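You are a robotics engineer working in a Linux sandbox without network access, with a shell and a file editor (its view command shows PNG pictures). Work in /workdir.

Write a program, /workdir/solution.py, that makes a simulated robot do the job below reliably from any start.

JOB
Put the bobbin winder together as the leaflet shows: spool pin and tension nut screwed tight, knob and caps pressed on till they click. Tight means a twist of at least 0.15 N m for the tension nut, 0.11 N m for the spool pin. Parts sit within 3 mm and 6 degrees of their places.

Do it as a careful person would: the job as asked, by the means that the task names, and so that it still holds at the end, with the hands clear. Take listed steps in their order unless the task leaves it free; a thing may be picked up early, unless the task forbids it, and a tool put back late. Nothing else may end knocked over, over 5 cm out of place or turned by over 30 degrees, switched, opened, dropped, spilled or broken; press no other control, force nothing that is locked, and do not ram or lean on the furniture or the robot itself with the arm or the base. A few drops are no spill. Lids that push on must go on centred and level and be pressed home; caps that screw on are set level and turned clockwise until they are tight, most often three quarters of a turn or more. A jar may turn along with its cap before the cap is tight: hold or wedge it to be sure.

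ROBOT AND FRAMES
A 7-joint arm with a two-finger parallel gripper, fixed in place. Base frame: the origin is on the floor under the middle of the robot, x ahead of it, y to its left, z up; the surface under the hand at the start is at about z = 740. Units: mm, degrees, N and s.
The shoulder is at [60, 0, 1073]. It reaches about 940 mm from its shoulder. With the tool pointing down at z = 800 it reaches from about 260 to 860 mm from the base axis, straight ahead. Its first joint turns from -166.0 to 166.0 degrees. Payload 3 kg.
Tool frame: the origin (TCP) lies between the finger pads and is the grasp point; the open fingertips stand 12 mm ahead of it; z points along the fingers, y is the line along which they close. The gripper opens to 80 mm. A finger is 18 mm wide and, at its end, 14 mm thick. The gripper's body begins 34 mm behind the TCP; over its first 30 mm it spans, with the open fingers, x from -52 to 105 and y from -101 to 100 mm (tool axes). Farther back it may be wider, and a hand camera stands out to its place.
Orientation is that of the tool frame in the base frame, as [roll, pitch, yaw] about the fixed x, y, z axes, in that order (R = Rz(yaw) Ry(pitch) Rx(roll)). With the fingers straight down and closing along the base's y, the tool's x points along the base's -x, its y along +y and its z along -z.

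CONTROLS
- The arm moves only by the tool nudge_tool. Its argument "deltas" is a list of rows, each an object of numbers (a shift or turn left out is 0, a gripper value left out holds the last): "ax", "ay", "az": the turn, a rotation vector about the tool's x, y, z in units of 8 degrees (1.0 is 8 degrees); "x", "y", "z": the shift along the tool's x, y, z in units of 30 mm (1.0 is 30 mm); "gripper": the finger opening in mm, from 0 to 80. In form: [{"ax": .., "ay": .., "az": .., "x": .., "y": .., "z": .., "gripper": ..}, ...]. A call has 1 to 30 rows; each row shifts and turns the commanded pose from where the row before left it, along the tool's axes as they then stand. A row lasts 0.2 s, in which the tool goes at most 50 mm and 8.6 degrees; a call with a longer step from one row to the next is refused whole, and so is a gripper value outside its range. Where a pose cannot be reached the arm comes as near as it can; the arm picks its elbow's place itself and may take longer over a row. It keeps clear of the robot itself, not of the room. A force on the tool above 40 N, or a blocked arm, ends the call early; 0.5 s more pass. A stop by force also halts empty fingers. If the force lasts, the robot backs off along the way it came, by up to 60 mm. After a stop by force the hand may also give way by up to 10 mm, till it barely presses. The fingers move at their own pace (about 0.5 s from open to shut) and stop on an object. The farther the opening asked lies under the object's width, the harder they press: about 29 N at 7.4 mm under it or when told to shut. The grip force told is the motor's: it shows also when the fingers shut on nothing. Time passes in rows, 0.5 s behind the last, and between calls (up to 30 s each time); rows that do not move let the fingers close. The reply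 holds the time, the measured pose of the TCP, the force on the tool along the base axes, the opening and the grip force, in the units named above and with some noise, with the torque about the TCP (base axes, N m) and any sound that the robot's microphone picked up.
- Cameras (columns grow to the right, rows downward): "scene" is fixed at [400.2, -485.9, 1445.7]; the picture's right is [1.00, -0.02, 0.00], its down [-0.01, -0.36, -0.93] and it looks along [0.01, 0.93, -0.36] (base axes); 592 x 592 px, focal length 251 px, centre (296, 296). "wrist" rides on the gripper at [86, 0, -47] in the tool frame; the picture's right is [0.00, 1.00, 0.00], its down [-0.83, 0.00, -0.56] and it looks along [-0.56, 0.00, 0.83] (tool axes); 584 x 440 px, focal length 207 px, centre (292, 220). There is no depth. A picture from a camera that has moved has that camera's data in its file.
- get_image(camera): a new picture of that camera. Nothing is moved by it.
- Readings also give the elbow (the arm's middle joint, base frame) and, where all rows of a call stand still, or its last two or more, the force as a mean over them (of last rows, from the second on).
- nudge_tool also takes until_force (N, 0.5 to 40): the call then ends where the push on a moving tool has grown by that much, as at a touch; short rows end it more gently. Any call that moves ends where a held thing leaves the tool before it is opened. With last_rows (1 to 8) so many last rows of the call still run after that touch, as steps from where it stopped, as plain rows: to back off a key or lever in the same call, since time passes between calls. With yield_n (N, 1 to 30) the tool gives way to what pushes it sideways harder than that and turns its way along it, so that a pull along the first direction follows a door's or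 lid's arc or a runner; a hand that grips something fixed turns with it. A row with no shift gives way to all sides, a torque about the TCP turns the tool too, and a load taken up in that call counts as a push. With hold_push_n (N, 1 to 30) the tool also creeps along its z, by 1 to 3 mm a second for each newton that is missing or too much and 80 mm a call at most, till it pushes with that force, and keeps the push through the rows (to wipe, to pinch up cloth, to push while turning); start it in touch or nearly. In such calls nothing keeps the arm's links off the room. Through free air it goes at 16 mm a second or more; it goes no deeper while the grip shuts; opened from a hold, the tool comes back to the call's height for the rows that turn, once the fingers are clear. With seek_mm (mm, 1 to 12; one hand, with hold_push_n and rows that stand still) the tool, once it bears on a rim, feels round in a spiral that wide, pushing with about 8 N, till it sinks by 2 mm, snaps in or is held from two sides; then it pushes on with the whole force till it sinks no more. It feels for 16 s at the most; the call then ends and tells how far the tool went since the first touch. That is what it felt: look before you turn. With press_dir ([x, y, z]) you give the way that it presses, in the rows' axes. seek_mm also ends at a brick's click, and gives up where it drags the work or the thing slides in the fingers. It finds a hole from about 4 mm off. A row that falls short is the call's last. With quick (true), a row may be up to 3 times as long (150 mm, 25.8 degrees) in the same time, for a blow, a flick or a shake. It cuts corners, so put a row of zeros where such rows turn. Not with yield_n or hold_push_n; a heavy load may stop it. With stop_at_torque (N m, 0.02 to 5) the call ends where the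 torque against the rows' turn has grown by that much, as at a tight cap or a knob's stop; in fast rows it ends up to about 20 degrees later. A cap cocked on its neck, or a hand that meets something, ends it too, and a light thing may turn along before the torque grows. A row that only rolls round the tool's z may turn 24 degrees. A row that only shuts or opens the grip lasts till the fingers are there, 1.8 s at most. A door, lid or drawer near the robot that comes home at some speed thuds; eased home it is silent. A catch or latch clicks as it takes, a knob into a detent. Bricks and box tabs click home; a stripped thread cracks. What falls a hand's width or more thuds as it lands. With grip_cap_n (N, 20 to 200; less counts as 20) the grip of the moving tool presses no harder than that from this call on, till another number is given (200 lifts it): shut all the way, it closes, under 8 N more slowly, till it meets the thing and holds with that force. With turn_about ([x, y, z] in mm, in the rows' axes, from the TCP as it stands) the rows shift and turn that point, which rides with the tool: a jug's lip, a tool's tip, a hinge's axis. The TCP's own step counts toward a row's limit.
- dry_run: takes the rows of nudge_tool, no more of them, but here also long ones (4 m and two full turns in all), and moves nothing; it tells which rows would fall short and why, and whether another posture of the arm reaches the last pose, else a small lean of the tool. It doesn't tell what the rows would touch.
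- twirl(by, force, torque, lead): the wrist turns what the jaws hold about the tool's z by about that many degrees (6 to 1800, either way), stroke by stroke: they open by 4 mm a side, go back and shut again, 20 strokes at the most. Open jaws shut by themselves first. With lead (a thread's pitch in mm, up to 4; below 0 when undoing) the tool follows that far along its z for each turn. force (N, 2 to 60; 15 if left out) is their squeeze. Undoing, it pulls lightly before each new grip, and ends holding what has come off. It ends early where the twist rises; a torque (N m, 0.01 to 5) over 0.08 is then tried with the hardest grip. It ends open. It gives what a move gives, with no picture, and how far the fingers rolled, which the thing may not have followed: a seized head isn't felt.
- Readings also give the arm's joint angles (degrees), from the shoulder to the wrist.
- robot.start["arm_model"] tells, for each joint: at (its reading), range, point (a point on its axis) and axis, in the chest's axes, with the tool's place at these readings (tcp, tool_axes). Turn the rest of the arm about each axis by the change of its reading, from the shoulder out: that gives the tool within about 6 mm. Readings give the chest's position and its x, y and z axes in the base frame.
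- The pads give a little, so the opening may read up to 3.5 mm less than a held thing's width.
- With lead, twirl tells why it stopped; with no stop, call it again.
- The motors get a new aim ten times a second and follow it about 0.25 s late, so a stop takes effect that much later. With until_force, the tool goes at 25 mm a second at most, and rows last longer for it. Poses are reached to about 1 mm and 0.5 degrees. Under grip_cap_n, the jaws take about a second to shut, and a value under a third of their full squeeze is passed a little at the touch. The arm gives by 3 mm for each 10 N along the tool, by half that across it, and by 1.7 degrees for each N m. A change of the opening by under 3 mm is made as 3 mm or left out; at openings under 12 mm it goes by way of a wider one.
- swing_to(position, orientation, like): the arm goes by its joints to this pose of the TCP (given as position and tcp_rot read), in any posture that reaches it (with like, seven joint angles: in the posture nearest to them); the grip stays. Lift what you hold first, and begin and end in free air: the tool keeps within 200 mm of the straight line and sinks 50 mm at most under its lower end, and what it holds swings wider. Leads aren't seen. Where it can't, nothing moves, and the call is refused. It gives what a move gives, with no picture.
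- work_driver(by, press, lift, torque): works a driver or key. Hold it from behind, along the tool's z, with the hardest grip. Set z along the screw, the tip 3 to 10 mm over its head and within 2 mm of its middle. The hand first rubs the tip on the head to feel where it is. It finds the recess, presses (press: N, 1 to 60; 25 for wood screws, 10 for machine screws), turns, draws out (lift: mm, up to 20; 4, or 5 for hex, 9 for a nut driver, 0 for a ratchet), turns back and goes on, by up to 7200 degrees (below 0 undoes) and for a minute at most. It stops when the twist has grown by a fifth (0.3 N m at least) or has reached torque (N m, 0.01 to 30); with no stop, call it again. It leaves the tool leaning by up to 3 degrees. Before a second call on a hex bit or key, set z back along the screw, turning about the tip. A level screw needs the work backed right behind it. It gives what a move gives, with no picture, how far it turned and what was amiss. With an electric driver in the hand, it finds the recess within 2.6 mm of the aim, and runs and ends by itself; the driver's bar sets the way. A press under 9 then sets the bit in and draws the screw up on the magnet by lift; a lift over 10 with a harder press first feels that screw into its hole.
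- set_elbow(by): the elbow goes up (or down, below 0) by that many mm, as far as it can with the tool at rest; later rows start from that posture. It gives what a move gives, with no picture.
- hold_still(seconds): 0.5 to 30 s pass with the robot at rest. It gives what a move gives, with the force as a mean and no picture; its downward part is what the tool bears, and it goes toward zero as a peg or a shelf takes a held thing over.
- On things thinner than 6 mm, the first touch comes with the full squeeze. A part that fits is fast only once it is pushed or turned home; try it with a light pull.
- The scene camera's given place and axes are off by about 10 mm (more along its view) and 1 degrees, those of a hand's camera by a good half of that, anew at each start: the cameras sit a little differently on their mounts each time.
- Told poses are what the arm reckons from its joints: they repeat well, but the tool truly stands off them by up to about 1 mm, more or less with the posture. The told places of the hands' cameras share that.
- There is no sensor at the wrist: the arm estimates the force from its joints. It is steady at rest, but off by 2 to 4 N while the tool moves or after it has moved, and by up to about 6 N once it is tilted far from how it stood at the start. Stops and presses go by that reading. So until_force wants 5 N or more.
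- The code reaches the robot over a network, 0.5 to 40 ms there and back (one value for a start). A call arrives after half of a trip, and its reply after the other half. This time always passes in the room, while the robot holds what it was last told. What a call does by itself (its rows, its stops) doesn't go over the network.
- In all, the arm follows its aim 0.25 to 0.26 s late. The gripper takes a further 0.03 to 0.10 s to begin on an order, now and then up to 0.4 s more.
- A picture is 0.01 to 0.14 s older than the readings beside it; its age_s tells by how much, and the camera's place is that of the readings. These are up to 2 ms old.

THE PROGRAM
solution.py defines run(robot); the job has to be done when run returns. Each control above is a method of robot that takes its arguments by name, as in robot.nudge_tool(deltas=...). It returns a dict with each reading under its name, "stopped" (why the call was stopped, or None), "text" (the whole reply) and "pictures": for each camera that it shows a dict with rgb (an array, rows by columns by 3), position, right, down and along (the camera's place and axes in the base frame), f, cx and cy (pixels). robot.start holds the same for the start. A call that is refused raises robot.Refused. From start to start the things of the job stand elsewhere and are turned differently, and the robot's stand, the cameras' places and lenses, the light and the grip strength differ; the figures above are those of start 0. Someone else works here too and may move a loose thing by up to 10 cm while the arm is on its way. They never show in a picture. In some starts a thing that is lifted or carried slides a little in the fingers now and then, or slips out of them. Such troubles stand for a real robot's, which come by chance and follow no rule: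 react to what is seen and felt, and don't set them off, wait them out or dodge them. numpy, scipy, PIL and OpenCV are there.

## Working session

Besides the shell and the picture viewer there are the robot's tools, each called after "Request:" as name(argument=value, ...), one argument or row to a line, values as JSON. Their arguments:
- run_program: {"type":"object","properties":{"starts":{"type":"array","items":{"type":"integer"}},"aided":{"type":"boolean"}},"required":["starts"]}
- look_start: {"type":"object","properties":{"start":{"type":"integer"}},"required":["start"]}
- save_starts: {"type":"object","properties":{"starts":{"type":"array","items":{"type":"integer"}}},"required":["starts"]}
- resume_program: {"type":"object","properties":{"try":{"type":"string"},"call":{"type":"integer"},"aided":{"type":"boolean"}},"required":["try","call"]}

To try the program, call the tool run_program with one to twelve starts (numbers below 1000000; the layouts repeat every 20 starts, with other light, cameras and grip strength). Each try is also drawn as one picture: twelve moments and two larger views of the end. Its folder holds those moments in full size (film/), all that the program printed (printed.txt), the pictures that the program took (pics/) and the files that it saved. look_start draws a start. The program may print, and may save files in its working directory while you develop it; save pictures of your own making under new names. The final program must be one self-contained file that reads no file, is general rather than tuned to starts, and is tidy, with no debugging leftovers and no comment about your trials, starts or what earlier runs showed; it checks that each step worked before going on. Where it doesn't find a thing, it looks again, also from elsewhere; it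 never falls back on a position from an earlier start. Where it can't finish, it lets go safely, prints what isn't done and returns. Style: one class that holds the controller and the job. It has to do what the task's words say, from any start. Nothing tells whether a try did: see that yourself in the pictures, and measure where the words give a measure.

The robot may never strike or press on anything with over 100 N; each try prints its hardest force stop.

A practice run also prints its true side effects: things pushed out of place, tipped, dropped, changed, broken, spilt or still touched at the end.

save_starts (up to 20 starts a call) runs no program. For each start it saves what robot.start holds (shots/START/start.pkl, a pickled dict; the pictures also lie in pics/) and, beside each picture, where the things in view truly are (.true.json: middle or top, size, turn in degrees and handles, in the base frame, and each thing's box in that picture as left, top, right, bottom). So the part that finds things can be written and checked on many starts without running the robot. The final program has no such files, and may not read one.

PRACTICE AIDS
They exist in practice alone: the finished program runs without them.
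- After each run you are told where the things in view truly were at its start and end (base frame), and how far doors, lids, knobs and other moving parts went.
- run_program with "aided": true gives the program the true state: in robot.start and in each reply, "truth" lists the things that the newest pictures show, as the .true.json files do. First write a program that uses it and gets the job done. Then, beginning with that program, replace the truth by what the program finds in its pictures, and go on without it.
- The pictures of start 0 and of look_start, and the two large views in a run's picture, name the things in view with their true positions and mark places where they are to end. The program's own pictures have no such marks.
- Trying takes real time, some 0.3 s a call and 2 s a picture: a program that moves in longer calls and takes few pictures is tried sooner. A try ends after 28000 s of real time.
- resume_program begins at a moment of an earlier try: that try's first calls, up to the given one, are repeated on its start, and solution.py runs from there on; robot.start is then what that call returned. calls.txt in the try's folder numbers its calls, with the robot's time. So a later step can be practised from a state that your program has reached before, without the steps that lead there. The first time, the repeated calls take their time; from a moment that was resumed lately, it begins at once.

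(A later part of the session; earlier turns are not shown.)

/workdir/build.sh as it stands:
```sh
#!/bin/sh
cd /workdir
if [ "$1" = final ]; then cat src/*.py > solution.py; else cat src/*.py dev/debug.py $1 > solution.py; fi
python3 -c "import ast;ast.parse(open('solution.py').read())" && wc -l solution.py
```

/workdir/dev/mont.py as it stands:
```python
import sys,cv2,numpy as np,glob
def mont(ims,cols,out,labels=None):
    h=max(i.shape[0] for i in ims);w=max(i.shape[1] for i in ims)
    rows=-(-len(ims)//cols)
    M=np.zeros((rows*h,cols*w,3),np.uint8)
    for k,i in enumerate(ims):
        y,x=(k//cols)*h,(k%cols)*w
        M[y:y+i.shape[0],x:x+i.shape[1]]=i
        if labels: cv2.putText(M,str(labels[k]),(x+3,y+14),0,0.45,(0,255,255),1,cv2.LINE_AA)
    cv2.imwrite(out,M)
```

```bash
cd /workdir && sed -n 168,248p src/i_job.py; cat dev/plan.py dev/debug.py dev/lib.py
```

```text
    def boxes(self):
        """The hand as it is now, with what it holds."""
        if not self.held:
            return hand_boxes(self.width)
        points = points_of(self.held)
        return np.r_[hand_boxes(self.width), [[points.min(0), points.max(0)]]]

    # ---- looking

    def look(self):
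        picture = self.robot.get_image(camera="wrist")["pictures"]["wrist"]
        view = make_view(picture, self.kit, self.tool, self.width)
        apply_mount(view, self.mount)
        view.clear = clear_of_hand(view, 2)
        if self.held:
            blot(view.clear, view, place(self.tool, points_of(self.held)))
        return view

    def look_at(self, point, yaw, sideways):
        """A near view of a point from as low as there is room, with the camera so far to the side of it."""
        boxes, things, options = self.boxes(), self.obstacles(), []
        for swing in (0, 30, -30, 60, -60, 120, -120):
            axes = hand_axes(yaw + swing)
            for height in range(35, 160, 10):
                tool = pose(point + UP * height + axes[:, 0] * (sideways - CAMERA[0]), axes)
                if hand_room(tool, boxes, things).min() > 14:
                    options.append((height / 100 + abs(swing) / 200 + self.wrist_cost(tool), [tool]))
                    break
        self.travel(self.best_of(options)[0][0])
        return self.look()

    def adopt_frame(self, kit):
        self.kit = kit
        self.note(self.reply)

    def find_kit(self):
        """Finds the plate roughly: in the first pictures, or else by looking about from above."""
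        robot_frame = pose((0, 0, 0))
        views = [make_view(picture, robot_frame) for picture in self.robot.start["pictures"].values()]
        score, kit = max(map(match_plate, views), key=lambda match: match[0])
        self.glide(raised(self.tool, max(BOARD_Z + 350 - self.tool.origin[2], 1)))
        lookouts = [pose(turn(UP, way) @ (500, 0, BOARD_Z), turn(UP, way - 90)) for way in (50, 15, 85, -20, -55)]
        for guess in [kit] * (score > 0.25) + lookouts:
            self.adopt_frame(guess)
            self.glide(*self.crossing(pose((0, 0, 350), hand_axes(90)), 0))
            score, kit = match_plate(make_view(self.robot.get_image(camera="wrist")["pictures"]["wrist"], robot_frame))
            if score > 0.5:
                return self.adopt_frame(kit)
        raise RuntimeError("the winder's base plate is nowhere to be seen")

    def calibrate(self):
        """Learns the wrist camera's mount from views of the leaflet, and then the exact kit frame."""
        views = []
        for lift in (0, 25, 50):
            for at, yaw, lean in CALIBRATION_POSES:
                self.glide(pose(at + UP * lift, hand_axes(yaw, lean)))
                views.append(self.look())
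            self.mount, error = calibrate_mount(views, self.mount)
            plate, support = fit_outline(outline_of(POSTS, plate=True), self.plate, views, UP * PLATE,
                                         (10, 10, 3, 0.001, 0.001, 5), (12, 8, 5, 3, 2, 1.5, 1.25, 1.25), 1.2)
            if error < 0.3 and support > 0.3:
                self.wood = wood_colour(views)
                return self.adopt_frame(compose(self.kit, pose(plate.origin, turn(UP, heading(plate.axes[:, 0])))))
        raise RuntimeError("the views of the leaflet and the plate do not agree")

    def survey(self, attempt=0):
        """Finds the loose parts, from other places at each further attempt."""
        yaw, shift = ((90, (0, 0)), (60, (-25, 20)), (120, (25, -15)), (150, (-30, 10)))[attempt % 4]
        views = []
        for spot in SURVEY_SPOTS:
            self.travel(pose((*np.add(spot, shift), 150), hand_axes(yaw)))
            views.append(self.look())
            describe(views[-1], self.wood)
            for points in [place(self.plate, skin(post)) for post in POSTS] + list(map(points_of, self.fitted_parts())):
                blot(views[-1].open, views[-1], points)
        self.loose = find_parts([step.name for step in STEPS[len(self.fitted):]], views)

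    def follow_plate(self, views):
        """Keeps track of the plate, which is free to slide, and of the wheel's turn on it."""
        plate, support = fit_outline(outline_of(self.solids(), plate=True), self.plate, views, UP * PLATE,
                                     (3, 3, 0.5, 0.001, 0.001, 2), (8, 5, 3, 2, 1.5, 1.25), 1.2)
from lib import *
class Fake:
    def dry_run(s,**k): return {}
sl=lambda p: -np.degrees(np.arcsin(p.axes[2,0]))
for f in files()[1:]:
    if len(sys.argv)>1 and lay(f)%20 not in map(int,sys.argv[1:]): continue
    k=pickle.load(open(f[:-4]+'_kit.pkl','rb')); R=pickle.load(open(f[:-4]+'_det.pkl','rb'))
    w=WinderAssembly.__new__(WinderAssembly); w.robot=Fake(); w.kit=k; w.plate=pose((0,0,0)); w.crank=0; w.fitted=[]; w.held=None; w.width=80
    w.tool=pose((0,0,150),hand_axes(90)); w.reply={'joint angles':[0]*7}
    for r in R:
        P=PARTS[r.name]; t=tilt_of(r.at)
        if t<15 or 'spring' in r.name: t=0
        if t>70: t=P.rests[1]
        h=heading(r.at.axes[:,2]) if t else 0; a=laid(P,middle_of(r),h,t); r.at=laid(P,lowered(P,middle_of(r)[None],a.axes[:,2])[0],h,t)
    w.loose=R
    for st in STEPS:
        seen=[r for r in w.loose if r.name==st.name][0]
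        if tilt_of(seen.at)<1 and st.name in('drive wheel','tension disc','spool felt'): w.loose=[r for r in w.loose if r is not seen]; w.fitted.append(st); continue
        for rep in range(2):
            t=time.time(); D=w.ways_to_post(st,seen); o=w.first_in_reach(D); s='%2d %-14s t%3.0f '%(lay(f)%20,st.name,tilt_of(seen.at))
            if o:
                C,(tool,),at,wd=o; room=hand_room(tool,hand_boxes(wd),w.obstacles())
                c,(put,)=min(w.seatings(st,relative(tool,at),w.obstacles(but=seen)),key=lambda o:o[0])
                if tilt_of(at)>1 or C>1.5: print(s+'C%.1f pick %4.0f/%3.0f h%.0f +%d'%(C,yaw_of(tool),sl(tool),within(at,tool.origin)[2],wd-st.part.girth),room.round(0),'put %4.0f/%3.0f c%.1f'%(yaw_of(put),sl(put),c),'%.0fs'%(time.time()-t))
                if C<3: break
            t=time.time(); o=w.first_in_reach(w.ways_to_better_spot(seen))
            if not o: print(s+'NO MOVE',middle_of(seen)); break
            C,(a,b),at,wd=o; seen.at=compose(b,relative(a,at))
            print(s+'MOVE C%.1f pick %4.0f/%3.0f +%d'%(C,yaw_of(a),sl(a),wd-st.part.girth),hand_room(a,hand_boxes(wd),w.obstacles(but=seen)).round(0),'to',middle_of(seen).round(0),'head %.0f'%heading(seen.at.axes[:,2]),'%.0fs'%(time.time()-t))
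        w.loose=[r for r in w.loose if r is not seen]; w.fitted.append(st)


# ---- practice-only logging
import pickle as _pk, time as _t, traceback as _tb
np.set_printoptions(precision=2,suppress=True,linewidth=220)
_L=open('log.txt','w'); _V=[]; _S=SimpleNamespace(n=0,w=None,stack=[],truth={},snaps=[])
def log(*a): print(*a,file=_L,flush=True)
def _p(p): return '%s yaw %.0f lean %.0f'%(p.origin,yaw_of(p),180-tilt_of(p))
class _R:
    def __init__(s,r): s.r=r; s.start=r.start; s.Refused=r.Refused
    def __getattr__(s,name):
        def f(**k):
            o=getattr(s.r,name)(**k); _S.n+=1; w=_S.w
            if name=='dry_run':
                if 'would fall short' in o: log('    dry',o['text'][:150])
            elif name=='get_image':
                for t in o.get('truth') or []: _S.truth.setdefault(t['name'],{})[0]=t
                _S.last=o.get('truth')
            else:
                x={a:b for a,b in o.items() if a not in('stopped','text','clock','position','tcp_rot','contact_force','wrist_torque','width','gripper_force','joint angles','elbow','pictures','truth','chest position','chest axes',"joints allow a turn about the tool's z of",'mean force','stops so far')}
                kk={a:b for a,b in k.items() if a not in('deltas','press_dir')}
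                g=k.get('deltas',[{}])[0].get('gripper')
                if kk or x or o['stopped'] or g is not None: log('    #%d t%.0f'%(_S.n,o['clock']),name[:5],kk or '','' if g is None else 'g%.0f'%g,within(w.kit,o['position']),'F',o['contact_force'],'Tz',o['wrist_torque'][2],'w',o['width'],(o['stopped'] or '')[:70],x or '')
            return o
        return f
def _wrap(name,show=None,pre=None):
    f=getattr(WinderAssembly,name)
    def g(s,*a,**k):
        _S.stack.append(name); t=_t.process_time()
        if pre: pre(s,*a,**k)
        try: r=f(s,*a,**k)
        except Exception as e:
            if len(_S.stack)==1 or not hasattr(e,'seen'): log('!! #%d'%_S.n,name,repr(e)); e.seen=1
            raise
        finally: _S.stack.pop()
        if show: show(s,r,_t.process_time()-t,*a,**k)
        return r
    setattr(WinderAssembly,name,g)
def _fn(name,show):
    f=globals()[name]
    def g(*a,**k):
        r=f(*a,**k); show(r,*a,**k); return r
    globals()[name]=g
def _look(s,v,t):
    v.n=_S.n; _V.append(dict(n=_S.n,tag='/'.join(_S.stack),step=getattr(_S,'step',''),rgb=v.rgb.astype(np.uint8),f=v.f,centre=v.centre,tool=v.tool,width=v.width,eye=v.eye,axes=v.axes,told_axes=v.told_axes,clear=v.clear,held=s.held and thing(s.held.name,s.held.at),plate=s.plate,crank=s.crank,fitted=len(s.fitted),truth=_S.last,loose=[thing(x.name,x.at,x.score) for x in s.loose]))
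def _head(s,step,*a):
    _S.step=step.name; log('==',_S.stack[-1],step.name,'#%d t%.0f'%(_S.n,s.reply['clock']))
    _S.snaps.append((_S.n,_S.stack[-1],STEPS.index(step) if step.name!='tension disc' else len(s.fitted),_pk.dumps({k:(len(v) if k=='fitted' else v) for k,v in vars(s).items() if k not in('robot','reply')})))
_wrap('look',_look)
for _n in('put_on','press','screw_by_rim','screw_by_shaft','recover'): _wrap(_n,pre=_head)
for _n in('fetch','insert','run_down','find_kit'): _wrap(_n)
_wrap('calibrate',lambda s,r,t:log('kit',s.kit.origin,heading(s.kit.axes[:,0]),'mount',s.mount,'#%d'%_S.n))
_wrap('survey',lambda s,r,t,*a:log('survey #%d'%_S.n,'; '.join('%s %.0f,%.0f t%.0f %.2f'%(x.name.split()[-1],*middle_of(x)[:2],tilt_of(x.at),x.score) for x in s.loose)))
_wrap('take',pre=lambda s,seen,tool,at,wd:log('  grasp',_p(tool),'in part',within(at,tool.origin),'open',wd,'room',hand_room(tool,hand_boxes(wd),s.obstacles())))
_wrap('set_down',pre=lambda s,tool:log('  set down',_p(tool)))
_wrap('ways_to_post',lambda s,r,t,*a:log('  direct cost %.2f (%.0fs)'%(min([o[0] for o in r],default=np.inf),t)))
_wrap('ways_to_better_spot',lambda s,r,t,*a:log('  move cost %.2f (%.0fs)'%(min([o[0] for o in r],default=np.inf),t)))
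_wrap('settle',lambda s,r,t,g:log('    settled',g.origin-s.tool.origin,_p(g)))
_wrap('follow_plate',lambda s,r,t,v:log('  plate',s.plate.origin,'%.2f crank %.1f'%(heading(s.plate.axes[:,0]),s.crank),'q',_S.q))
_wrap('gap_under',lambda s,r,t,step:log('  gap',r and round(r,2),'q',_S.q))
def _pre_held(s,v): _S.h=s.held.at
_wrap('follow_held',lambda s,r,t,v:log('  held',_S.h.origin,'fit',within(s.tool,_S.fit.origin),'tilt %.1f'%angle_between(_S.h.axes[:,2],_S.fit.axes[:,2]@s.tool.axes),'q',_S.q,'ADOPTED' if s.held.at is not _S.h else ''),pre=_pre_held)
_wrap('let_go',pre=lambda s:s.held and log('  bottom at %.1f'%(place(s.tool,s.held.at.origin)[2]-PLATE)))
def _fit(r,*a,**k): _S.fit=r[0]; _S.qs=(getattr(_S,'qs',[])+[round(float(r[1]),2)])[-6:]; _S.q=_S.qs
_fn('fit_outline',_fit)
_fn('measure_part',lambda r,seen,*a:log('  measured',r and (r.at.origin,'tilt %.1f head %.0f q %.2f'%(tilt_of(r.at),heading(r.at.axes[:,2]),r.score),'moved',middle_of(r)-middle_of(seen))))
def run(robot):
    w=_S.w=WinderAssembly.__new__(WinderAssembly)
    try:
        if 'RESUME' in globals(): RESUME(w,_R(robot))
        else: w.__init__(_R(robot)); w.assemble()
    except Exception: log(_tb.format_exc()); print(_tb.format_exc()[-600:])
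    finally:
        log('end #%d t%.0f'%(_S.n,w.reply['clock']))
        _pk.dump(dict(views=_V,kit=w.kit,wood=w.wood,snaps=_S.snaps),open('rec.pkl','wb'))
import glob,pickle,time,sys,os,json
for f in sorted(glob.glob('/workdir/src/*.py')): exec(open(f).read())
from mont import mont
np.set_printoptions(precision=2,suppress=True,linewidth=200)
def files(): return sorted(glob.glob('/workdir/runs/00[678]*/survey.pkl'),key=lambda f:int(f.split('start')[1].split('/')[0])%20)
def lay(f): return int(f.split('start')[1].split('/')[0])
def load(f):
    d=pickle.load(open(f,'rb')); k=pickle.load(open(f[:-4]+'_kit.pkl','rb')); m=np.load(f[:-4]+'_mount.npy'); V=[]
    for v in d['views']:
        w=make_view(v['pic'],k,relative(k,pose(v['pos'],v['axes'])),v['width']); w.tag=v['tag']; apply_mount(w,m); w.clear=clear_of_hand(w,3); V.append(w)
    return d,V,k
def tele(v,t,half,n=300):
    z=unit(t-v.eye); x=unit(np.cross(z,UP)+1e-6); y=np.cross(z,x); d=np.linalg.norm(t-v.eye)
    g=(np.arange(n)-(n-1)/2)*2*half/n
    im=sample(v.rgb,project(v,t+g[None,:,None]*x+g[:,None,None]*y),cv2.INTER_CUBIC).clip(0,255).astype(np.uint8)[...,::-1].copy()
    def pr(Q):
        q=(Q-v.eye)@np.array([x,y,z]).T
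        return q[...,:2]/q[...,2:]*d*n/2/half+(n-1)/2
    return im,pr
def overlay(v,outline,at,t,half,n=300,sp=None):
    im,pr=tele(v,t,half,n)
    for p in pr(place(at,outline(within(at,v.eye),sp or half/14)[0])):
        if abs(p).max()<2000: cv2.circle(im,(int(p[0]*16),int(p[1]*16)),9,(0,255,0),-1,cv2.LINE_AA,4)
    return im
def truths(d):
    T={}
    for v in d['views']:
        for t in v['truth'] or []: T[(t['name'],tuple(np.round(np.array(t['centre'])/12)) if t['name']=='tension disc' else 0)]=t
    return list(T.values())
def rec0(run):
    d=pickle.load(open(glob.glob('/workdir/runs/%s*/rec.pkl'%run)[0],'rb')); V=[]; k=d['kit']
    for v in d['views']:
        w=make_view(v['pic'],k,relative(k,pose(v['pos'],v['axes'])),v['width']); w.tag=v['tag']; apply_mount(w,d['mount']); w.clear=clear_of_hand(w,2); w.truth=v.get('truth'); V.append(w)
    return d,V
```

```bash
cd /workdir && cat src/c_calib.py src/d_fit.py
```

```text
# ---------------------------------------------------------------------------- cameras


def make_view(picture, frame, tool=None, width=80.0):
    """A picture with its camera's place in a frame. tool is the TCP's pose if the camera rides on the hand."""
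    axes = frame.axes.T @ spun(spin_of(np.array([picture[k] for k in ("right", "down", "along")]).T))
    return SimpleNamespace(rgb=np.asarray(picture["rgb"], np.float32), f=picture["f"],
                           centre=vec(picture["cx"], picture["cy"]) - 0.5, tool=tool, width=width,
                           eye=within(frame, picture["position"]), axes=axes, told_axes=axes)


def apply_mount(view, mount):
    """Places a wrist camera by its mount: its offset from the TCP and its turn, both in its told axes."""
    view.eye = view.tool.origin + view.told_axes @ mount[:3]
    view.axes = view.told_axes @ spun(mount[3:])


def blot(mask, view, points):
    """Clears a mask where a view shows the hull of the points."""
    pixels = project(view, points)
    if abs(pixels).max() < 5000:
        cv2.fillConvexPoly(mask, cv2.convexHull(np.round(pixels).astype(np.int32)), 0)


def clear_of_hand(view, margin):
    """Mask of the pixels that the hand does not cover."""
    mask = np.ones(view.rgb.shape[:2], np.uint8)
    for box in hand_boxes(view.width)[:FINGER_BOXES + 1]:
        blot(mask, view, place(view.tool, box[CORNERS, range(3)]))
    return cv2.erode(mask, np.ones((2 * margin + 1,) * 2), borderValue=0)


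def match_plate(view, cell=5.0):
    """The best match of a teal plate on wood in a view in the robot's frame: a score (0 to 1) and the kit frame."""
    spots = grid(np.arange(-400, 950, cell), np.arange(-950, 950, cell), [BOARD_Z + PLATE - 4])[:, :, 0]
    log = np.log(cv2.GaussianBlur(view.rgb, (0, 0), 1) + 8)
    log -= np.median((log - log[..., 1:2]).reshape(-1, 3), 0)
    red, green, blue = np.moveaxis(sample(log, project(view, spots)), -1, 0)
    teal, wood = ramp(green - red, 0.3, 0.5), ramp(red - blue, 0.05, 0.2)
    window = grid(*[np.arange(-36, 37) * cell] * 2)
    best = (-1.0, None)
    for yaw in np.arange(0, 180, 3.0):
        outside = (abs(window @ turn(UP, yaw)[:2, :2]) - PLATE_HALF).max(-1)
        plate, ring = np.float32(outside < -2), np.float32((outside > 4) & (outside < 32))
        score = cv2.filter2D(teal, -1, plate / plate.sum()) * cv2.filter2D(wood, -1, ring / ring.sum())
        at = np.unravel_index(score.argmax(), score.shape)
        if score[at] > best[0]:
            away = 0 if turn(UP, yaw)[:, 1] @ spots[at] > 0 else 180
            best = (score[at], pose((*spots[at][:2], BOARD_Z), turn(UP, yaw + away)))
    return best


def peak_offset(before, at, after):
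    """Where the parabola through three neighbouring values peaks."""
    return np.clip(0.5 * (before - after) / np.minimum(before - 2 * at + after, -1e-9), -1, 1)


def track_leaflet(views, leaflet, reach, half=12):
    """Follows corners of the leaflet's print through the views. Rows: track, view, column, row, weight."""
    sheet = grid(np.arange(LEAFLET_SIZE[1]), np.arange(LEAFLET_SIZE[0]) - LEAFLET_SIZE[0] / 2)

    def on_sheet(along_up):
        return leaflet.origin + along_up[..., ::-1] @ leaflet.axes[:, :2].T

    flats, masks, scales = [], [], []
    for view in views:
        pixels = project(view, on_sheet(sheet))
        du, dv = np.gradient(pixels, axis=(0, 1))
        area = abs(du[..., 0] * dv[..., 1] - du[..., 1] * dv[..., 0])
        scale = area / np.sqrt((du ** 2 + dv ** 2).sum(-1) + 1e-9)
        flat = cv2.GaussianBlur(sample(np.log(view.rgb.mean(-1) + 10), pixels, cv2.INTER_CUBIC), (0, 0), 1.2)
        seen = sample(clear_of_hand(view, 4 + reach), pixels, cv2.INTER_NEAREST) & (scale > 0.35)
        flats.append(flat - cv2.GaussianBlur(flat, (0, 0), 5))
        masks.append(cv2.erode(seen, np.ones((2 * half + 1,) * 2), borderValue=0))
        scales.append(np.minimum(scale, 1.0))
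    flats = [np.pad(flat, reach) for flat in flats]
    rows, track = [], 0
    sharpest = np.argmax([mask * scale for mask, scale in zip(masks, scales)], 0)
    for i, (flat, mask) in enumerate(zip(flats, masks)):
        corners = cv2.goodFeaturesToTrack(flat[reach:-reach, reach:-reach], 80, 0.1, 14,
                                          mask=mask & (sharpest == i), blockSize=9)
        for x, y in [] if corners is None else corners[:, 0].astype(int):
            patch = flat[y + reach - half:y + reach + half + 1, x + reach - half:x + reach + half + 1]
            track += 1
            for j in [j for j, other in enumerate(masks) if other[y, x]]:
                window = flats[j][y - half:y + half + 2 * reach + 1, x - half:x + half + 2 * reach + 1]
                match = cv2.matchTemplate(window, patch, cv2.TM_CCOEFF_NORMED)
                r, c = np.unravel_index(match.argmax(), match.shape)
                if match[r, c] > 0.85 and 0 < r < 2 * reach and 0 < c < 2 * reach:
                    shift = vec(r + peak_offset(*match[r - 1:r + 2, c]), c + peak_offset(*match[r, c - 1:c + 2]))
                    pixel = project(views[j], on_sheet(sheet[y, x] + shift - reach))
                    rows.append((track, j, *pixel, scales[j][y, x]))
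    return np.array(rows).reshape(-1, 5)


def calibrate_mount(views, mount):
    """The wrist camera's mount that makes all views agree on the leaflet, and how well they then do."""
    tcps, cameras = np.array([view.tool.origin for view in views]), np.array([view.told_axes for view in views])
    guess = np.r_[mount, 0, 0, 0]

    def plane(x):
        return compose(LEAFLET, pose(UP * x[8], spun((x[6], x[7], 0))))

    def disagreement(x, rows):
        (track, i), weight, leaflet = rows[:, :2].T.astype(int), rows[:, 4], plane(x)
        eyes = within(leaflet, tcps + cameras @ x[:3])[i]
        rays = np.c_[(rows[:, 2:4] - views[0].centre) / views[0].f, np.ones(len(rows))]
        rays = np.einsum("nij,nj->ni", cameras[i], rays @ spun(x[3:6]).T) @ leaflet.axes
        hits = eyes[:, :2] - rays[:, :2] * eyes[:, 2:] / rays[:, 2:]
        means = np.transpose([np.bincount(track, h * weight ** 2) for h in hits.T])[track]
        errors = (hits - means / np.bincount(track, weight ** 2)[track, None]) * weight[:, None]
        return np.r_[errors.ravel(), (x - guess) * 0.02]

    x = guess
    for reach, scale in ((16, 1.0), (5, 0.4), (3, 0.3)):
        rows = track_leaflet(views, plane(x), reach)
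        if len(rows) < 100:
            return mount, np.inf
        fit = least_squares(disagreement, x, loss="cauchy", f_scale=scale, args=(rows,))
        x = fit.x
        for view in views:
            apply_mount(view, x[:6])
    return x[:6], np.median(abs(fit.fun))


# ---------------------------------------------------------------------------- fitting outlines to pictures


def lathe_outline(solid, eye, spacing):
    """Rims, creases and flanks of a solid of revolution seen from eye: points and directions along them."""
    profile, edge = solid.profile, np.diff(solid.profile, axis=0)
    length = np.hypot(*edge.T)
    normal = edge[:, ::-1] * (1, -1) / length[:, None]
    distance, bearing = np.hypot(*eye[:2]) + 1e-6, np.arctan2(eye[1], eye[0])
    rows = []
    for i in range(1, len(edge)):
        r, h = profile[i]
        angles = np.linspace(-np.pi, np.pi, max(int(2 * np.pi * r / spacing), 8), endpoint=False)
        below, above = [n[0] * (distance * np.cos(angles) - r) + n[1] * (eye[2] - h) > 0 for n in normal[i - 1:i + 1]]
        convex = edge[i - 1, 0] * edge[i, 1] > edge[i - 1, 1] * edge[i, 0]
        sharp = normal[i - 1] @ normal[i] < 0.6
        rows += [(r, h, a, 0, 1, 0) for a in angles[(below != above) & convex | below & above & sharp]]
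    for start, along, size, n in zip(profile, edge, length, normal):
        cosine = (start[0] - n[1] * (eye[2] - start[1]) / n[0]) / distance if n[0] > 1e-3 else 2
        count = max(int(size / spacing), 1) if abs(cosine) < 1 else 0
        rows += [(*(start + along * (j + 0.5) / count), side * np.arccos(cosine), along[0], 0, along[1])
                 for j in range(count) for side in (-1, 1)]
    r, h, angles, outward, around, upward = np.array(rows).T
    radial = np.c_[np.cos(angles + bearing), np.sin(angles + bearing), 0 * r]
    points = radial * r[:, None] + UP * h[:, None]
    tangents = radial * outward[:, None] + np.cross(UP, radial) * around[:, None] + UP * upward[:, None]
    return points, tangents


def inside(solid, points, margin=0.0):
    """Whether points lie within a solid of revolution, its bore included."""
    rising = np.flatnonzero(np.diff(solid.profile[:, 1]) > 0)
    r, h = solid.profile[np.c_[rising, rising + 1].ravel()].T
    return np.hypot(points[..., 0], points[..., 1]) < np.interp(points[..., 2], h, r, left=-9, right=-9) + margin


def unhidden(points, tangents, eye, solids):
    """The points of an outline that none of the solids hides from eye."""
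    sights = points[:, None] + unit(eye - points)[:, None] * np.geomspace(0.6, 90, 32)[:, None]
    seen = ~np.any([inside(solid, sights - solid.at, -0.15).any(1) for solid in solids], 0)
    return points[seen], tangents[seen]


def outline_of(solids, hiding=(), plate=False):
    """A function that gives what is seen of upright solids, and of the plate if asked, from behind the hiding ones."""
    def outline(eye, spacing):
        pieces = [plate_outline(eye, spacing)] if plate else []
        for solid in solids:
            points, tangents = lathe_outline(solid, eye - solid.at, spacing)
            pieces.append((points + solid.at, tangents))
        return unhidden(*map(np.concatenate, zip(*pieces)), eye, (*solids, *hiding))
    return outline


def plate_outline(eye, spacing):
    """The plate's rounded top edge wherever its side faces away from eye."""
    half = PLATE_HALF - PLATE_CORNER
    cores, outs = [], []
    for quarter in range(4):
        spin = turn(UP, 90 * quarter)
        reach, span = half[quarter % 2], half[1 - quarter % 2]
        cores += [spin @ (reach, y, 0) for y in np.arange(-span, span, 3 * spacing)]
        outs += [spin[:, 0]] * (len(cores) - len(outs))
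        outs += [spin @ turn(UP, a)[:, 0] for a in np.arange(0, 90, 12 * spacing)]
        cores += [spin @ (reach, span, 0)] * (len(outs) - len(cores))
    outs = np.array(outs)
    cores = np.array(cores) + outs * (PLATE_CORNER - PLATE_FILLET) + UP * (PLATE - PLATE_FILLET)
    along = np.cross(UP, outs)
    far = ((eye - cores) * outs).sum(1) < 0
    rim = cores + PLATE_FILLET * unit(np.cross(along, eye - cores))
    return rim[far], along[far]


def seen_outline(outline, at, view, spacing):
    """The part of an outline that a view shows: points, pixels, and the normals in space and in the picture."""
    points, tangents = outline(within(at, view.eye), spacing)
    points = place(at, points)
    normals = unit(np.cross(points - view.eye, tangents @ at.axes.T))
    pixels = project(view, points)
    seen = sample(view.clear, pixels, cv2.INTER_NEAREST) > 0
    return points[seen], pixels[seen], normals[seen], unit(normals[seen] @ view.axes[:, :2])


def nearest_edges(view, pixels, normals, reach):
    """How far along each normal the picture has an edge, and how distinct it is (0 to 1)."""
    offsets = np.arange(-reach - 0.75, reach + 0.76, 0.25)
    line = pixels[:, None] + normals[:, None] * offsets[:, None]
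    along = normals[:, None, ::-1] * (1, -1)
    colours = sum(sample(view.rgb, line + k * along, cv2.INTER_CUBIC) for k in (-1, 0, 1)) / 3
    contrast = np.linalg.norm(colours[:, 4:] - colours[:, :-4], axis=-1)
    before, at, after = contrast[:, :-2], contrast[:, 1:-1], contrast[:, 2:]
    offsets = offsets[3:-3]
    peaks = np.where((at >= before) & (at > after), at, 0)
    best = np.arange(len(pixels)), (np.sqrt(peaks) * np.exp(-(offsets / reach) ** 2)).argmax(1)
    return offsets[best[1]] + 0.25 * peak_offset(before[best], at[best], after[best]), ramp(peaks[best], 4, 22)


def fit_outline(outline, guess, views, pivot, slack, reaches, spacing=1.0, frame=np.eye(3)):
    """Moves a pose till its outline lies on the pictures' edges. Returns it and the share that does so.

    slack holds the expected shifts (mm) and turns (degrees) of the guess, about the pivot, along the axes of frame."""
    both = np.kron(np.eye(2), frame)
    stiffness = both @ np.diag(4 / np.square(slack)) @ both.T
    state, at, support = np.zeros(6), guess, 0.0
    for reach in reaches:
        rows = [np.empty((0, 8))]
        for view in views:
            points, pixels, normals, flat = seen_outline(outline, at, view, spacing)
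            scale = view.f / ((points - view.eye) @ view.axes[:, 2]) / np.linalg.norm(normals @ view.axes[:, :2], axis=1)
            slopes = np.c_[normals, np.radians(np.cross(points - place(at, pivot), normals))] * scale[:, None]
            rows.append(np.c_[(slopes, *nearest_edges(view, pixels, flat, reach))])
        slopes, offsets, distinct = np.split(np.concatenate(rows), [6, 7], 1)
        offsets, distinct, change = offsets.ravel(), distinct.ravel(), np.zeros(6)
        for width in (reach, reach / 2, reach / 3, reach / 3):
            weighted = slopes.T * distinct / (1 + ((offsets - slopes @ change) / width) ** 2) ** 2
            change = np.linalg.solve(weighted @ slopes + stiffness, weighted @ offsets - stiffness @ state)
        state += change
        axes = spun(state[3:]) @ guess.axes
        at = pose(place(guess, pivot) + state[:3] - axes @ pivot, axes)
        support = (distinct * (abs(offsets - slopes @ change) < 0.6)).sum() / max(len(offsets), 30)
    return at, support
```

```bash
cd /workdir && cat src/g_find.py; ls runs
```

```text
# ---------------------------------------------------------------------------- finding parts

SEARCH_AREA = (np.arange(-340, 310, 2.0), np.arange(-176, 200, 2.0))
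LOOK_ALIKES = ("spool cap", "spool pin", "bobbin", "tension disc")
LEAST_LIKENESS = 0.2


def thing(name, at, score=1.0):
    """A part in a certain pose, and how well the pictures show it there."""
    return SimpleNamespace(name=name, at=at, score=score)


def points_of(seen):
    return place(seen.at, SKINS[seen.name])


def middle_of(seen):
    return place(seen.at, UP * PARTS[seen.name].height / 2)


def wood_colour(views):
    """The board's colour as this camera shows it in this light (logarithms of red, green, blue)."""
    points = grid(np.r_[-235:-125:6, 125:235:6], np.r_[-95:30:6], [0]).reshape(-1, 3)
    seen = [sample(view.rgb, pixels)[sample(view.clear, pixels, cv2.INTER_NEAREST) > 0]
            for view in views for pixels in [project(view, points)]]
    return np.median(np.log(np.concatenate(seen) + 4), 0)


def over_mat(view):
    """Mask of the pixels that have the board or the mat behind them, and not the pale table or the leaflet."""
    rows, columns = view.rgb.shape[:2]
    pixels = grid(np.arange(rows), np.arange(columns))[..., ::-1]
    rays = np.dstack([(pixels - view.centre) / view.f, np.ones((rows, columns))]) @ view.axes.T
    hits = view.eye + rays * (TABLE - view.eye[2]) / np.minimum(rays[..., 2:], -1e-3)
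    return ((hits[..., :2] > MAT[0]) & (hits[..., :2] < MAT[1])).all(-1)


def describe(view, wood):
    """Adds to a view how well each pixel shows each colour, and the direction of its edges as a doubled angle."""
    smooth = cv2.GaussianBlur(view.rgb, (0, 0), 0.7)
    red, green, blue = np.moveaxis(np.log(smooth + 4) - wood, -1, 0).astype(np.float32)
    warm, yellow, light = red - green, green - blue, (red + green + blue) / 3
    grey = ramp(warm, -0.32, -0.23) * ramp(warm, 0.1, 0.02) * ramp(yellow, -0.06, -0.14)
    white = grey * ramp(light, -0.6, -0.1)
    black = ramp(warm, -0.34, -0.26) * ramp(warm, 0.2, 0.1) * ramp(yellow, -0.1, -0.18) * ramp(light, -0.3, -0.6)
    brass = ramp(warm, 0.5, 0.35) * ramp(yellow, 0.2, 0.45)
    orange = ramp(warm, 0.3, 0.5) * ramp(yellow, 0.2, 0.4)
    near_orange = cv2.dilate(cv2.blur(orange, (5, 5)), np.ones((101, 101)))
    telling = np.where(over_mat(view), 1, 0.12).astype(np.float32)
    view.colours = {"grey": grey * telling, "white": white * telling, "black": black, "brass": brass,
                    "brass or black": np.maximum(brass, black), "red": ramp(warm, 0.2, 0.45) * ramp(yellow, 0.35, 0.15),
                    "orange with white": np.maximum(orange, 0.7 * white * near_orange * telling)}
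    log = np.log(smooth + 20)
    dx, dy = cv2.Sobel(log, -1, 1, 0, scale=1 / 8), cv2.Sobel(log, -1, 0, 1, scale=1 / 8)
    doubled = np.dstack([(dx * dx - dy * dy).sum(-1), (2 * dx * dy).sum(-1)])
    view.edges = doubled / ((dx * dx + dy * dy).sum(-1, keepdims=True) + 0.07 ** 2)
    view.open = view.clear.astype(np.float32)


def ground(points):
    """Height of the table, board, plate or rail under points."""
    height = np.full(points.shape[:-1], TABLE)
    for low, high in (BOARD_BOX, PLATE_BOX, RAIL_BOX):
        x, y = points[..., 0], points[..., 1]
        height[(x > low[0]) & (x < high[0]) & (y > low[1]) & (y < high[1])] = high[2]
    return height


@cache
def appearance(name, count=48):
    """A part's outline about its middle for every 4 degrees between its axis and the line of sight:
    points, directions, lengths; and points that fill it."""
    part = PARTS[name]
    middle, points, tangents, lengths = UP * part.height / 2, [], [], []
    for angle in np.arange(2, 180, 4):
        sight = turn((0, 1, 0), angle) @ UP
        outline, along = outline_of([part])(middle + sight * 180, 0.8)
        length = np.cumsum(np.linalg.norm(np.cross(unit(along), sight), axis=1))
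        chosen = np.searchsorted(length, (np.arange(count) + 0.5) / count * length[-1])
        points.append(outline[chosen] - middle)
        tangents.append(along[chosen])
        lengths.append(length[-1])
    cloud = np.random.default_rng(0).uniform(-1, 1, (4000, 3)) * (part.radius, part.radius, part.height / 2)
    filling = cloud[inside(part, cloud + middle, -1)][:count // 2]
    return np.float32(points), np.float32(tangents), np.array(lengths) / np.median(lengths), np.float32(filling)


def likeness(name, middles, axes, views, reach=290):
    """How well the views show a part at each of many middles and axes (about 0 to 1)."""
    points, tangents, lengths, filling = appearance(name)
    edge, colour, weight = np.zeros((3, len(middles)))
    for view in views:
        distance = np.linalg.norm(view.eye - middles, axis=1)
        i = np.flatnonzero((distance < reach) & (sample(view.clear, project(view, middles), cv2.INTER_NEAREST) > 0))
        if len(i) == 0:
            continue
        sight = (view.eye - middles[i]) / distance[i, None]
        slant = np.clip(np.degrees(np.arccos(np.clip((sight * axes[i]).sum(1), -1, 1))) // 4, 0, 44).astype(int)
        across = unit(np.cross(axes[i], sight + 1e-6))
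        frames = np.float32(np.stack([np.cross(across, axes[i]), across, axes[i]], 1) @ view.axes)
        origins = np.float32((middles[i] - view.eye) @ view.axes)[:, None]
        at, along, within_part = points[slant] @ frames + origins, tangents[slant] @ frames, filling @ frames + origins
        rays = at[..., :2] / at[..., 2:]
        pixels = rays * np.float32(view.f) + np.float32(view.centre)
        dx, dy = np.moveaxis(along[..., :2] - rays * along[..., 2:], -1, 0)
        cosine, sine = np.moveaxis(sample(view.edges, pixels), -1, 0)
        aligned = (cosine * (dy * dy - dx * dx) - sine * 2 * dx * dy) / (dx * dx + dy * dy + 1e-9)
        shown = sample(view.open, pixels, cv2.INTER_NEAREST)
        filled = within_part[..., :2] / within_part[..., 2:] * np.float32(view.f) + np.float32(view.centre)
        share = (shown.mean(1) + 0.1) * (150 / distance[i]) ** 2
        edge[i] += (((aligned - 0.25) * shown).mean(1) / (shown.mean(1) + 0.1) * lengths[slant] + 0.25) * share
        colour[i] += (sample(view.colours[PARTS[name].colour], filled) * sample(view.open, filled)).mean(1) * share
        weight[i] += share
    return np.maximum(edge, 0) * np.sqrt(colour / (weight + 0.05)) / (weight + 0.05)


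def resting_axes(part):
    """Directions that a part's axis may have: standing, leaning on an edge, or fallen over."""
    spread = 48 if part.height > 60 else 20
    rings = [(tilt, 1 if tilt % 180 == 0 else spread) for tilt in part.rests] + [(17, 6), (33, 10)]
    return np.array([turn(UP, 360 * k / count) @ turn((0, 1, 0), tilt) @ UP for tilt, count in rings for k in range(count)])


def lowered(part, spots, axis):
    """Middles of a part with that axis, lowered onto the ground at spots."""
    rims = part.profile[part.profile[:, 0] > 2]
    rims = rims[cv2.convexHull(np.float32(rims), returnPoints=False).ravel()]
    angles = np.radians(np.arange(0, 360, 45))
    frame = turn(UP, heading(axis)) @ turn((0, 1, 0), angle_between(UP, axis))
    hull = np.array([(r * np.cos(a), r * np.sin(a), h - part.height / 2) for r, h in rims for a in angles]) @ frame.T
    return np.c_[spots[:, :2], (ground(spots[:, None] * (1, 1, 0) + hull) - hull[:, 2]).max(1)]


def likely_spots(name, views, count):
    """The spots of the search area where the views best agree on a part's colour and on edges."""
    part, spots = PARTS[name], grid(*SEARCH_AREA, [0.0]).reshape(-1, 3)
    spots = spots[(spots[:, 1] < LEAFLET.origin[1]) | (abs(spots[:, 0]) > LEAFLET_SIZE[0] / 2)]
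    points = spots + UP * (ground(spots) + min(part.radius, part.height * 0.7))[:, None]
    total, weight = np.zeros((2, len(spots)))
    for view in views:
        pixels, blur = project(view, points), 0.5 * part.radius
        busy = cv2.GaussianBlur(np.linalg.norm(view.edges, axis=-1) * view.open, (0, 0), blur + 4)
        coloured = cv2.GaussianBlur(view.colours[part.colour] * view.open, (0, 0), blur)
        share = sample(view.clear, pixels, cv2.INTER_NEAREST) * (150 / np.linalg.norm(points - view.eye, axis=1)) ** 4
        total += sample(np.sqrt(coloured * np.minimum(busy, 0.15)), pixels) * share
        weight += share
    return spots[np.argsort(-total / (weight + 0.01))[:count]]


def polish(name, middle, axis, views):
    """Climbs from a rough middle and axis to the best likeness nearby; returns the part as it is then seen."""
    dice, part = np.random.default_rng(0), PARTS[name]
    for spread in (2.0, 1.4, 1.0, 0.6):
        middles = middle + dice.normal(0, spread, (200, 3)) * (1, 1, 0.6)
        axes = unit(axis + dice.normal(0, spread / max(part.height / 2, part.radius), (200, 3)))
        middles[0], axes[0] = middle, axis
        scores = likeness(name, middles, axes, views)
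        middle, axis = middles[scores.argmax()], axes[scores.argmax()]
    return thing(name, pose(middle - axis * part.height / 2, upright_to(axis)), scores.max())


def search_part(name, views, spots, count=1):
    """The count best sightings of a part at or about the spots, each in another place."""
    part, sightings = PARTS[name], []
    axes = resting_axes(part)
    middles = np.array([lowered(part, spots, axis) for axis in axes])
    scores = np.array([likeness(name, row, np.tile(axis, (len(spots), 1)), views) for row, axis in zip(middles, axes)])
    for _ in range(count):
        near = np.linalg.norm(spots - spots[scores.max(0).argmax()], axis=1) < max(part.radius + 4, part.height / 2)
        guesses = [(middles[i, (scores[i] * near).argmax()], axes[i]) for i in np.argsort(-(scores * near).max(1))[:5]]
        sightings.append(max((polish(name, *guess, views) for guess in guesses), key=lambda seen: seen.score))
        scores[:, near] = 0
    return sightings


def clash(a, b):
    """Whether two sightings take up the same space."""
    return any(inside(PARTS[one.name], within(one.at, points_of(other)), 1.0).mean() > 0.1
               for one, other in ((a, b), (b, a)))


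def find_parts(names, views):
    """Those of the named parts that the views show. The look-alikes are each sought in several places,
    and the best set of sightings that do not clash is taken."""
    choices = [[]]
    for name, part in [(name, part) for name, part in PARTS.items() if name in names]:
        for seen, view in product(choices[0], views):
            if name not in LOOK_ALIKES or seen.name not in LOOK_ALIKES:
                blot(view.open, view, points_of(seen))
        spots = likely_spots(name, views, 1500 if part.colour in ("grey", "white") else 500)
        sightings = search_part(name, views, spots, 6 if name in LOOK_ALIKES else 1)
        for _ in range(names.count(name)):
            choices += [choice + [seen] for choice in choices for seen in sightings
                        if not any(clash(seen, other) for other in choice)]
            choices = sorted(choices, key=lambda choice: sum(LEAST_LIKENESS - seen.score for seen in choice))[:20]
    return choices[0]


def shrunk(view, wood):
    """A near view at the coarser scale that searching needs."""
    small = SimpleNamespace(eye=view.eye, axes=view.axes, f=view.f / 2, centre=(view.centre - 0.5) / 2,
                            rgb=cv2.resize(view.rgb, None, fx=0.5, fy=0.5, interpolation=cv2.INTER_AREA))
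    small.clear = cv2.resize(view.clear, small.rgb.shape[1::-1], interpolation=cv2.INTER_NEAREST)
    describe(small, wood)
    return small


def refit(seen, views, slack=(2, 2, 2, 8, 8, 8)):
    """A sighting after its outline has been fitted to near views."""
    part = PARTS[seen.name]
    reaches = (7, 4, 3, 2, 1.5, 1.25)
    return thing(seen.name, *fit_outline(outline_of([part]), seen.at, views, UP * part.height / 2, slack, reaches))


def tipped(seen, axes):
    """A sighting with other axes, turned about its middle."""
    return thing(seen.name, pose(middle_of(seen) - axes[:, 2] * PARTS[seen.name].height / 2, axes))


def measure_part(seen, views, others, wood):
    """A part's exact pose from near views of the place where it was last seen, or None if it is not there."""
    part, coarse = PARTS[seen.name], [shrunk(view, wood) for view in views]
    for other, view in product(others, coarse):
        blot(view.open, view, points_of(other))

    def merit(fit):
        look = likeness(fit.name, middle_of(fit)[None], fit.at.axes[None, :, 2], coarse)[0]
        return fit.score * ramp(look, 0.1, 0.25)

    spots = middle_of(seen) + grid(*[np.arange(-20, 21, 2.0)] * 2, [0]).reshape(-1, 3)
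    guesses = [seen, *search_part(seen.name, coarse, spots)]
    best = max((refit(guess, views) for guess in guesses), key=merit)
    for spread in np.degrees(vec(3, 1) / max(part.height / 2, part.radius)):
        leans = [turn(turn(UP, way)[:, 0], spread) for way in range(0, 360, 60)]
        best = max(best, *[refit(tipped(best, best.at.axes @ lean), views) for lean in leans], key=merit)
    middles = lowered(part, np.array([middle_of(guess) for guess in (best, *guesses)]), UP)
    standing = [thing(seen.name, pose(middle - UP * part.height / 2)) for middle in middles]
    standing = max((refit(guess, views, (3, 3, 0.5, 0.01, 0.01, 0.01)) for guess in standing), key=merit)
    if merit(standing) > (0.75 if tilt_of(best.at) < 6 else 0.92) * merit(best):
        best = standing
    return best if merit(best) > 0.35 else None


def find_crank(wheel, views, spins, hiding=()):
    """The wheel's pose, turned about its axis by about one of the spins so that its crank pin fits the views."""
    outline, slack = outline_of([CRANK_PIN], hiding), (0.7, 0.3, 0.3, 0.01, 0.01, 8)
    guesses = [pose(wheel.origin, wheel.axes @ turn(UP, spin)) for spin in spins]
    fits = [fit_outline(outline, at, views, vec(0, 0, 0), slack, (6, 4, 2, 1.25), 0.6, at.axes) for at in guesses]
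    return max(fits, key=lambda fit: fit[1])
002_start16
003_start16
004_start16
005_start16
006_start20
006_start22
006_start39
007_start41
007_start43
007_start44
007_start45
007_start46
007_start47
007_start48
007_start49
007_start50
008_start51
008_start52
008_start53
008_start54
008_start55
008_start56
008_start57
008_start58
008_start60
009_start45
010_start45
011_start45
012_start45
013_start45
```

```bash
cd /workdir && ./build.sh
```

```text
1494 solution.py
```

Request:
run_program(
  starts=[10],
  aided=true,
)

```text
start 10: the program ran to its end; ended at 3 s after 1 calls; force stops 0; side effects: none; picture: runs/014_start10/film.png
truly, at the start (base frame, mm): drive wheel middle [544.0, 339.0, 761.0], turned -45.0 degrees; winder spindle middle [417.0, 255.0, 768.0], turned -45.0 degrees; steel bobbin middle [385.0, 202.0, 745.0], turned -17.0 degrees; tension disc middle [396.0, 516.0, 760.0], turned -45.0 degrees; tension disc middle [435.0, 477.0, 760.0], turned -45.0 degrees; tension spring middle [350.0, 562.0, 755.0], turned -45.0 degrees; spool felt middle [477.0, 434.0, 760.0], turned -45.0 degrees; orange spool middle [120.0, 499.0, 770.0], turned 98.0 degrees; hub cap middle [318.0, 277.0, 747.0], turned 108.0 degrees; crank knob middle [463.0, 301.0, 764.0], turned 135.0 degrees; tension nut middle [241.0, 402.0, 755.0], turned -63.0 degrees; spool pin middle [192.0, 504.0, 756.0], turned -140.0 degrees; spool cap middle [172.0, 579.0, 755.0], turned -94.0 degrees; winder base middle [350.0, 414.0, 789.0], turned -45.0 degrees; folded green t-shirt middle [675.0, 138.0, 771.0], turned -44.0 degrees; folded grey t-shirt middle [679.0, 148.0, 750.0], turned -46.0 degrees
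truly, at the end (base frame, mm): drive wheel middle [544.0, 339.0, 761.0], turned -45.0 degrees; winder spindle middle [417.0, 255.0, 768.0], turned -45.0 degrees; steel bobbin middle [385.0, 202.0, 745.0], turned -17.0 degrees; tension disc middle [396.0, 516.0, 760.0], turned -45.0 degrees; tension disc middle [435.0, 477.0, 760.0], turned -45.0 degrees; tension spring middle [350.0, 562.0, 755.0], turned -45.0 degrees; spool felt middle [477.0, 434.0, 760.0], turned -45.0 degrees; orange spool middle [120.0, 499.0, 770.0], turned 98.0 degrees; hub cap middle [318.0, 277.0, 747.0], turned 108.0 degrees; crank knob middle [463.0, 301.0, 764.0], turned 135.0 degrees; tension nut middle [241.0, 402.0, 755.0], turned -63.0 degrees; spool pin middle [192.0, 504.0, 756.0], turned -140.0 degrees; spool cap middle [172.0, 579.0, 755.0], turned -94.0 degrees; winder base middle [350.0, 414.0, 789.0], turned -45.0 degrees; folded green t-shirt middle [675.0, 138.0, 771.0], turned -44.0 degrees; folded grey t-shirt middle [679.0, 148.0, 750.0], turned -46.0 degrees
Traceback (most recent call last):
  File "solution.py", line 1490, in run
    else: w.__init__(_R(robot)); w.assemble()
                                 ~~~~~~~~~~^^
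  File "solution.py", line 1403, in assemble
    self.find_kit()
    ~~~~~~~~~~~~~^^
  File "solution.py", line 1450, in g
    try: r=f(s,*a,**k)
           ~^^^^^^^^^^
  File "solution.py", line 1091, in find_kit
    for guess in [kit] * (score > 0.25) + lookouts:
                 ~~~~~~^~~~~~~~~~~~~~~~
TypeError: can't multiply sequence by non-int of type 'numpy.bool'
```

```bash
cd /workdir && sed -i 's/for guess in \[kit\] \* (score > 0.25) + lookouts:/for guess in [kit, *lookouts] if score > 0.25 else lookouts:/' src/i_job.py && ./build.sh
```

```text
1494 solution.py
```

Request:
run_program(
  starts=[10],
  aided=true,
)

```text
start 10: the program ran to its end; ended at 66 s after 57 calls; force stops 0; side effects: none; picture: runs/015_start10/film.png
truly, at the start (base frame, mm): drive wheel middle [544.0, 339.0, 761.0], turned -45.0 degrees; winder spindle middle [417.0, 255.0, 768.0], turned -45.0 degrees; steel bobbin middle [385.0, 202.0, 745.0], turned -17.0 degrees; tension disc middle [396.0, 516.0, 760.0], turned -45.0 degrees; tension disc middle [435.0, 477.0, 760.0], turned -45.0 degrees; tension spring middle [350.0, 562.0, 755.0], turned -45.0 degrees; spool felt middle [477.0, 434.0, 760.0], turned -45.0 degrees; orange spool middle [120.0, 499.0, 770.0], turned 98.0 degrees; hub cap middle [318.0, 277.0, 747.0], turned 108.0 degrees; crank knob middle [463.0, 301.0, 764.0], turned 135.0 degrees; tension nut middle [241.0, 402.0, 755.0], turned -63.0 degrees; spool pin middle [192.0, 504.0, 756.0], turned -140.0 degrees; spool cap middle [172.0, 579.0, 755.0], turned -94.0 degrees; winder base middle [350.0, 414.0, 789.0], turned -45.0 degrees; folded green t-shirt middle [675.0, 138.0, 771.0], turned -44.0 degrees; folded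 grey t-shirt middle [679.0, 148.0, 750.0], turned -46.0 degrees
truly, at the end (base frame, mm): drive wheel middle [544.0, 339.0, 761.0], turned -45.0 degrees; winder spindle middle [417.0, 255.0, 768.0], turned -45.0 degrees; steel bobbin middle [385.0, 202.0, 745.0], turned -17.0 degrees; tension disc middle [396.0, 516.0, 760.0], turned -45.0 degrees; tension disc middle [435.0, 477.0, 760.0], turned -45.0 degrees; tension spring middle [350.0, 562.0, 755.0], turned -45.0 degrees; spool felt middle [477.0, 434.0, 760.0], turned -45.0 degrees; orange spool middle [120.0, 499.0, 770.0], turned 98.0 degrees; hub cap middle [318.0, 277.0, 747.0], turned 108.0 degrees; crank knob middle [463.0, 301.0, 764.0], turned 135.0 degrees; tension nut middle [241.0, 402.0, 755.0], turned -63.0 degrees; spool pin middle [192.0, 504.0, 756.0], turned -140.0 degrees; spool cap middle [172.0, 579.0, 755.0], turned -94.0 degrees; winder base middle [350.0, 414.0, 789.0], turned -45.0 degrees; work board middle [438.0, 502.0, 749.0], turned -45.0 degrees; winder leaflet middle [526.0, 590.0, 881.0], turned -45.0 degrees
Stopped: the views of the leaflet and the plate do not agree. Not done: drive wheel, hub cap, winder spindle, bobbin, crank knob, tension disc, tension disc, tension spring, tension nut, spool pin, spool felt, spool, spool cap.
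```

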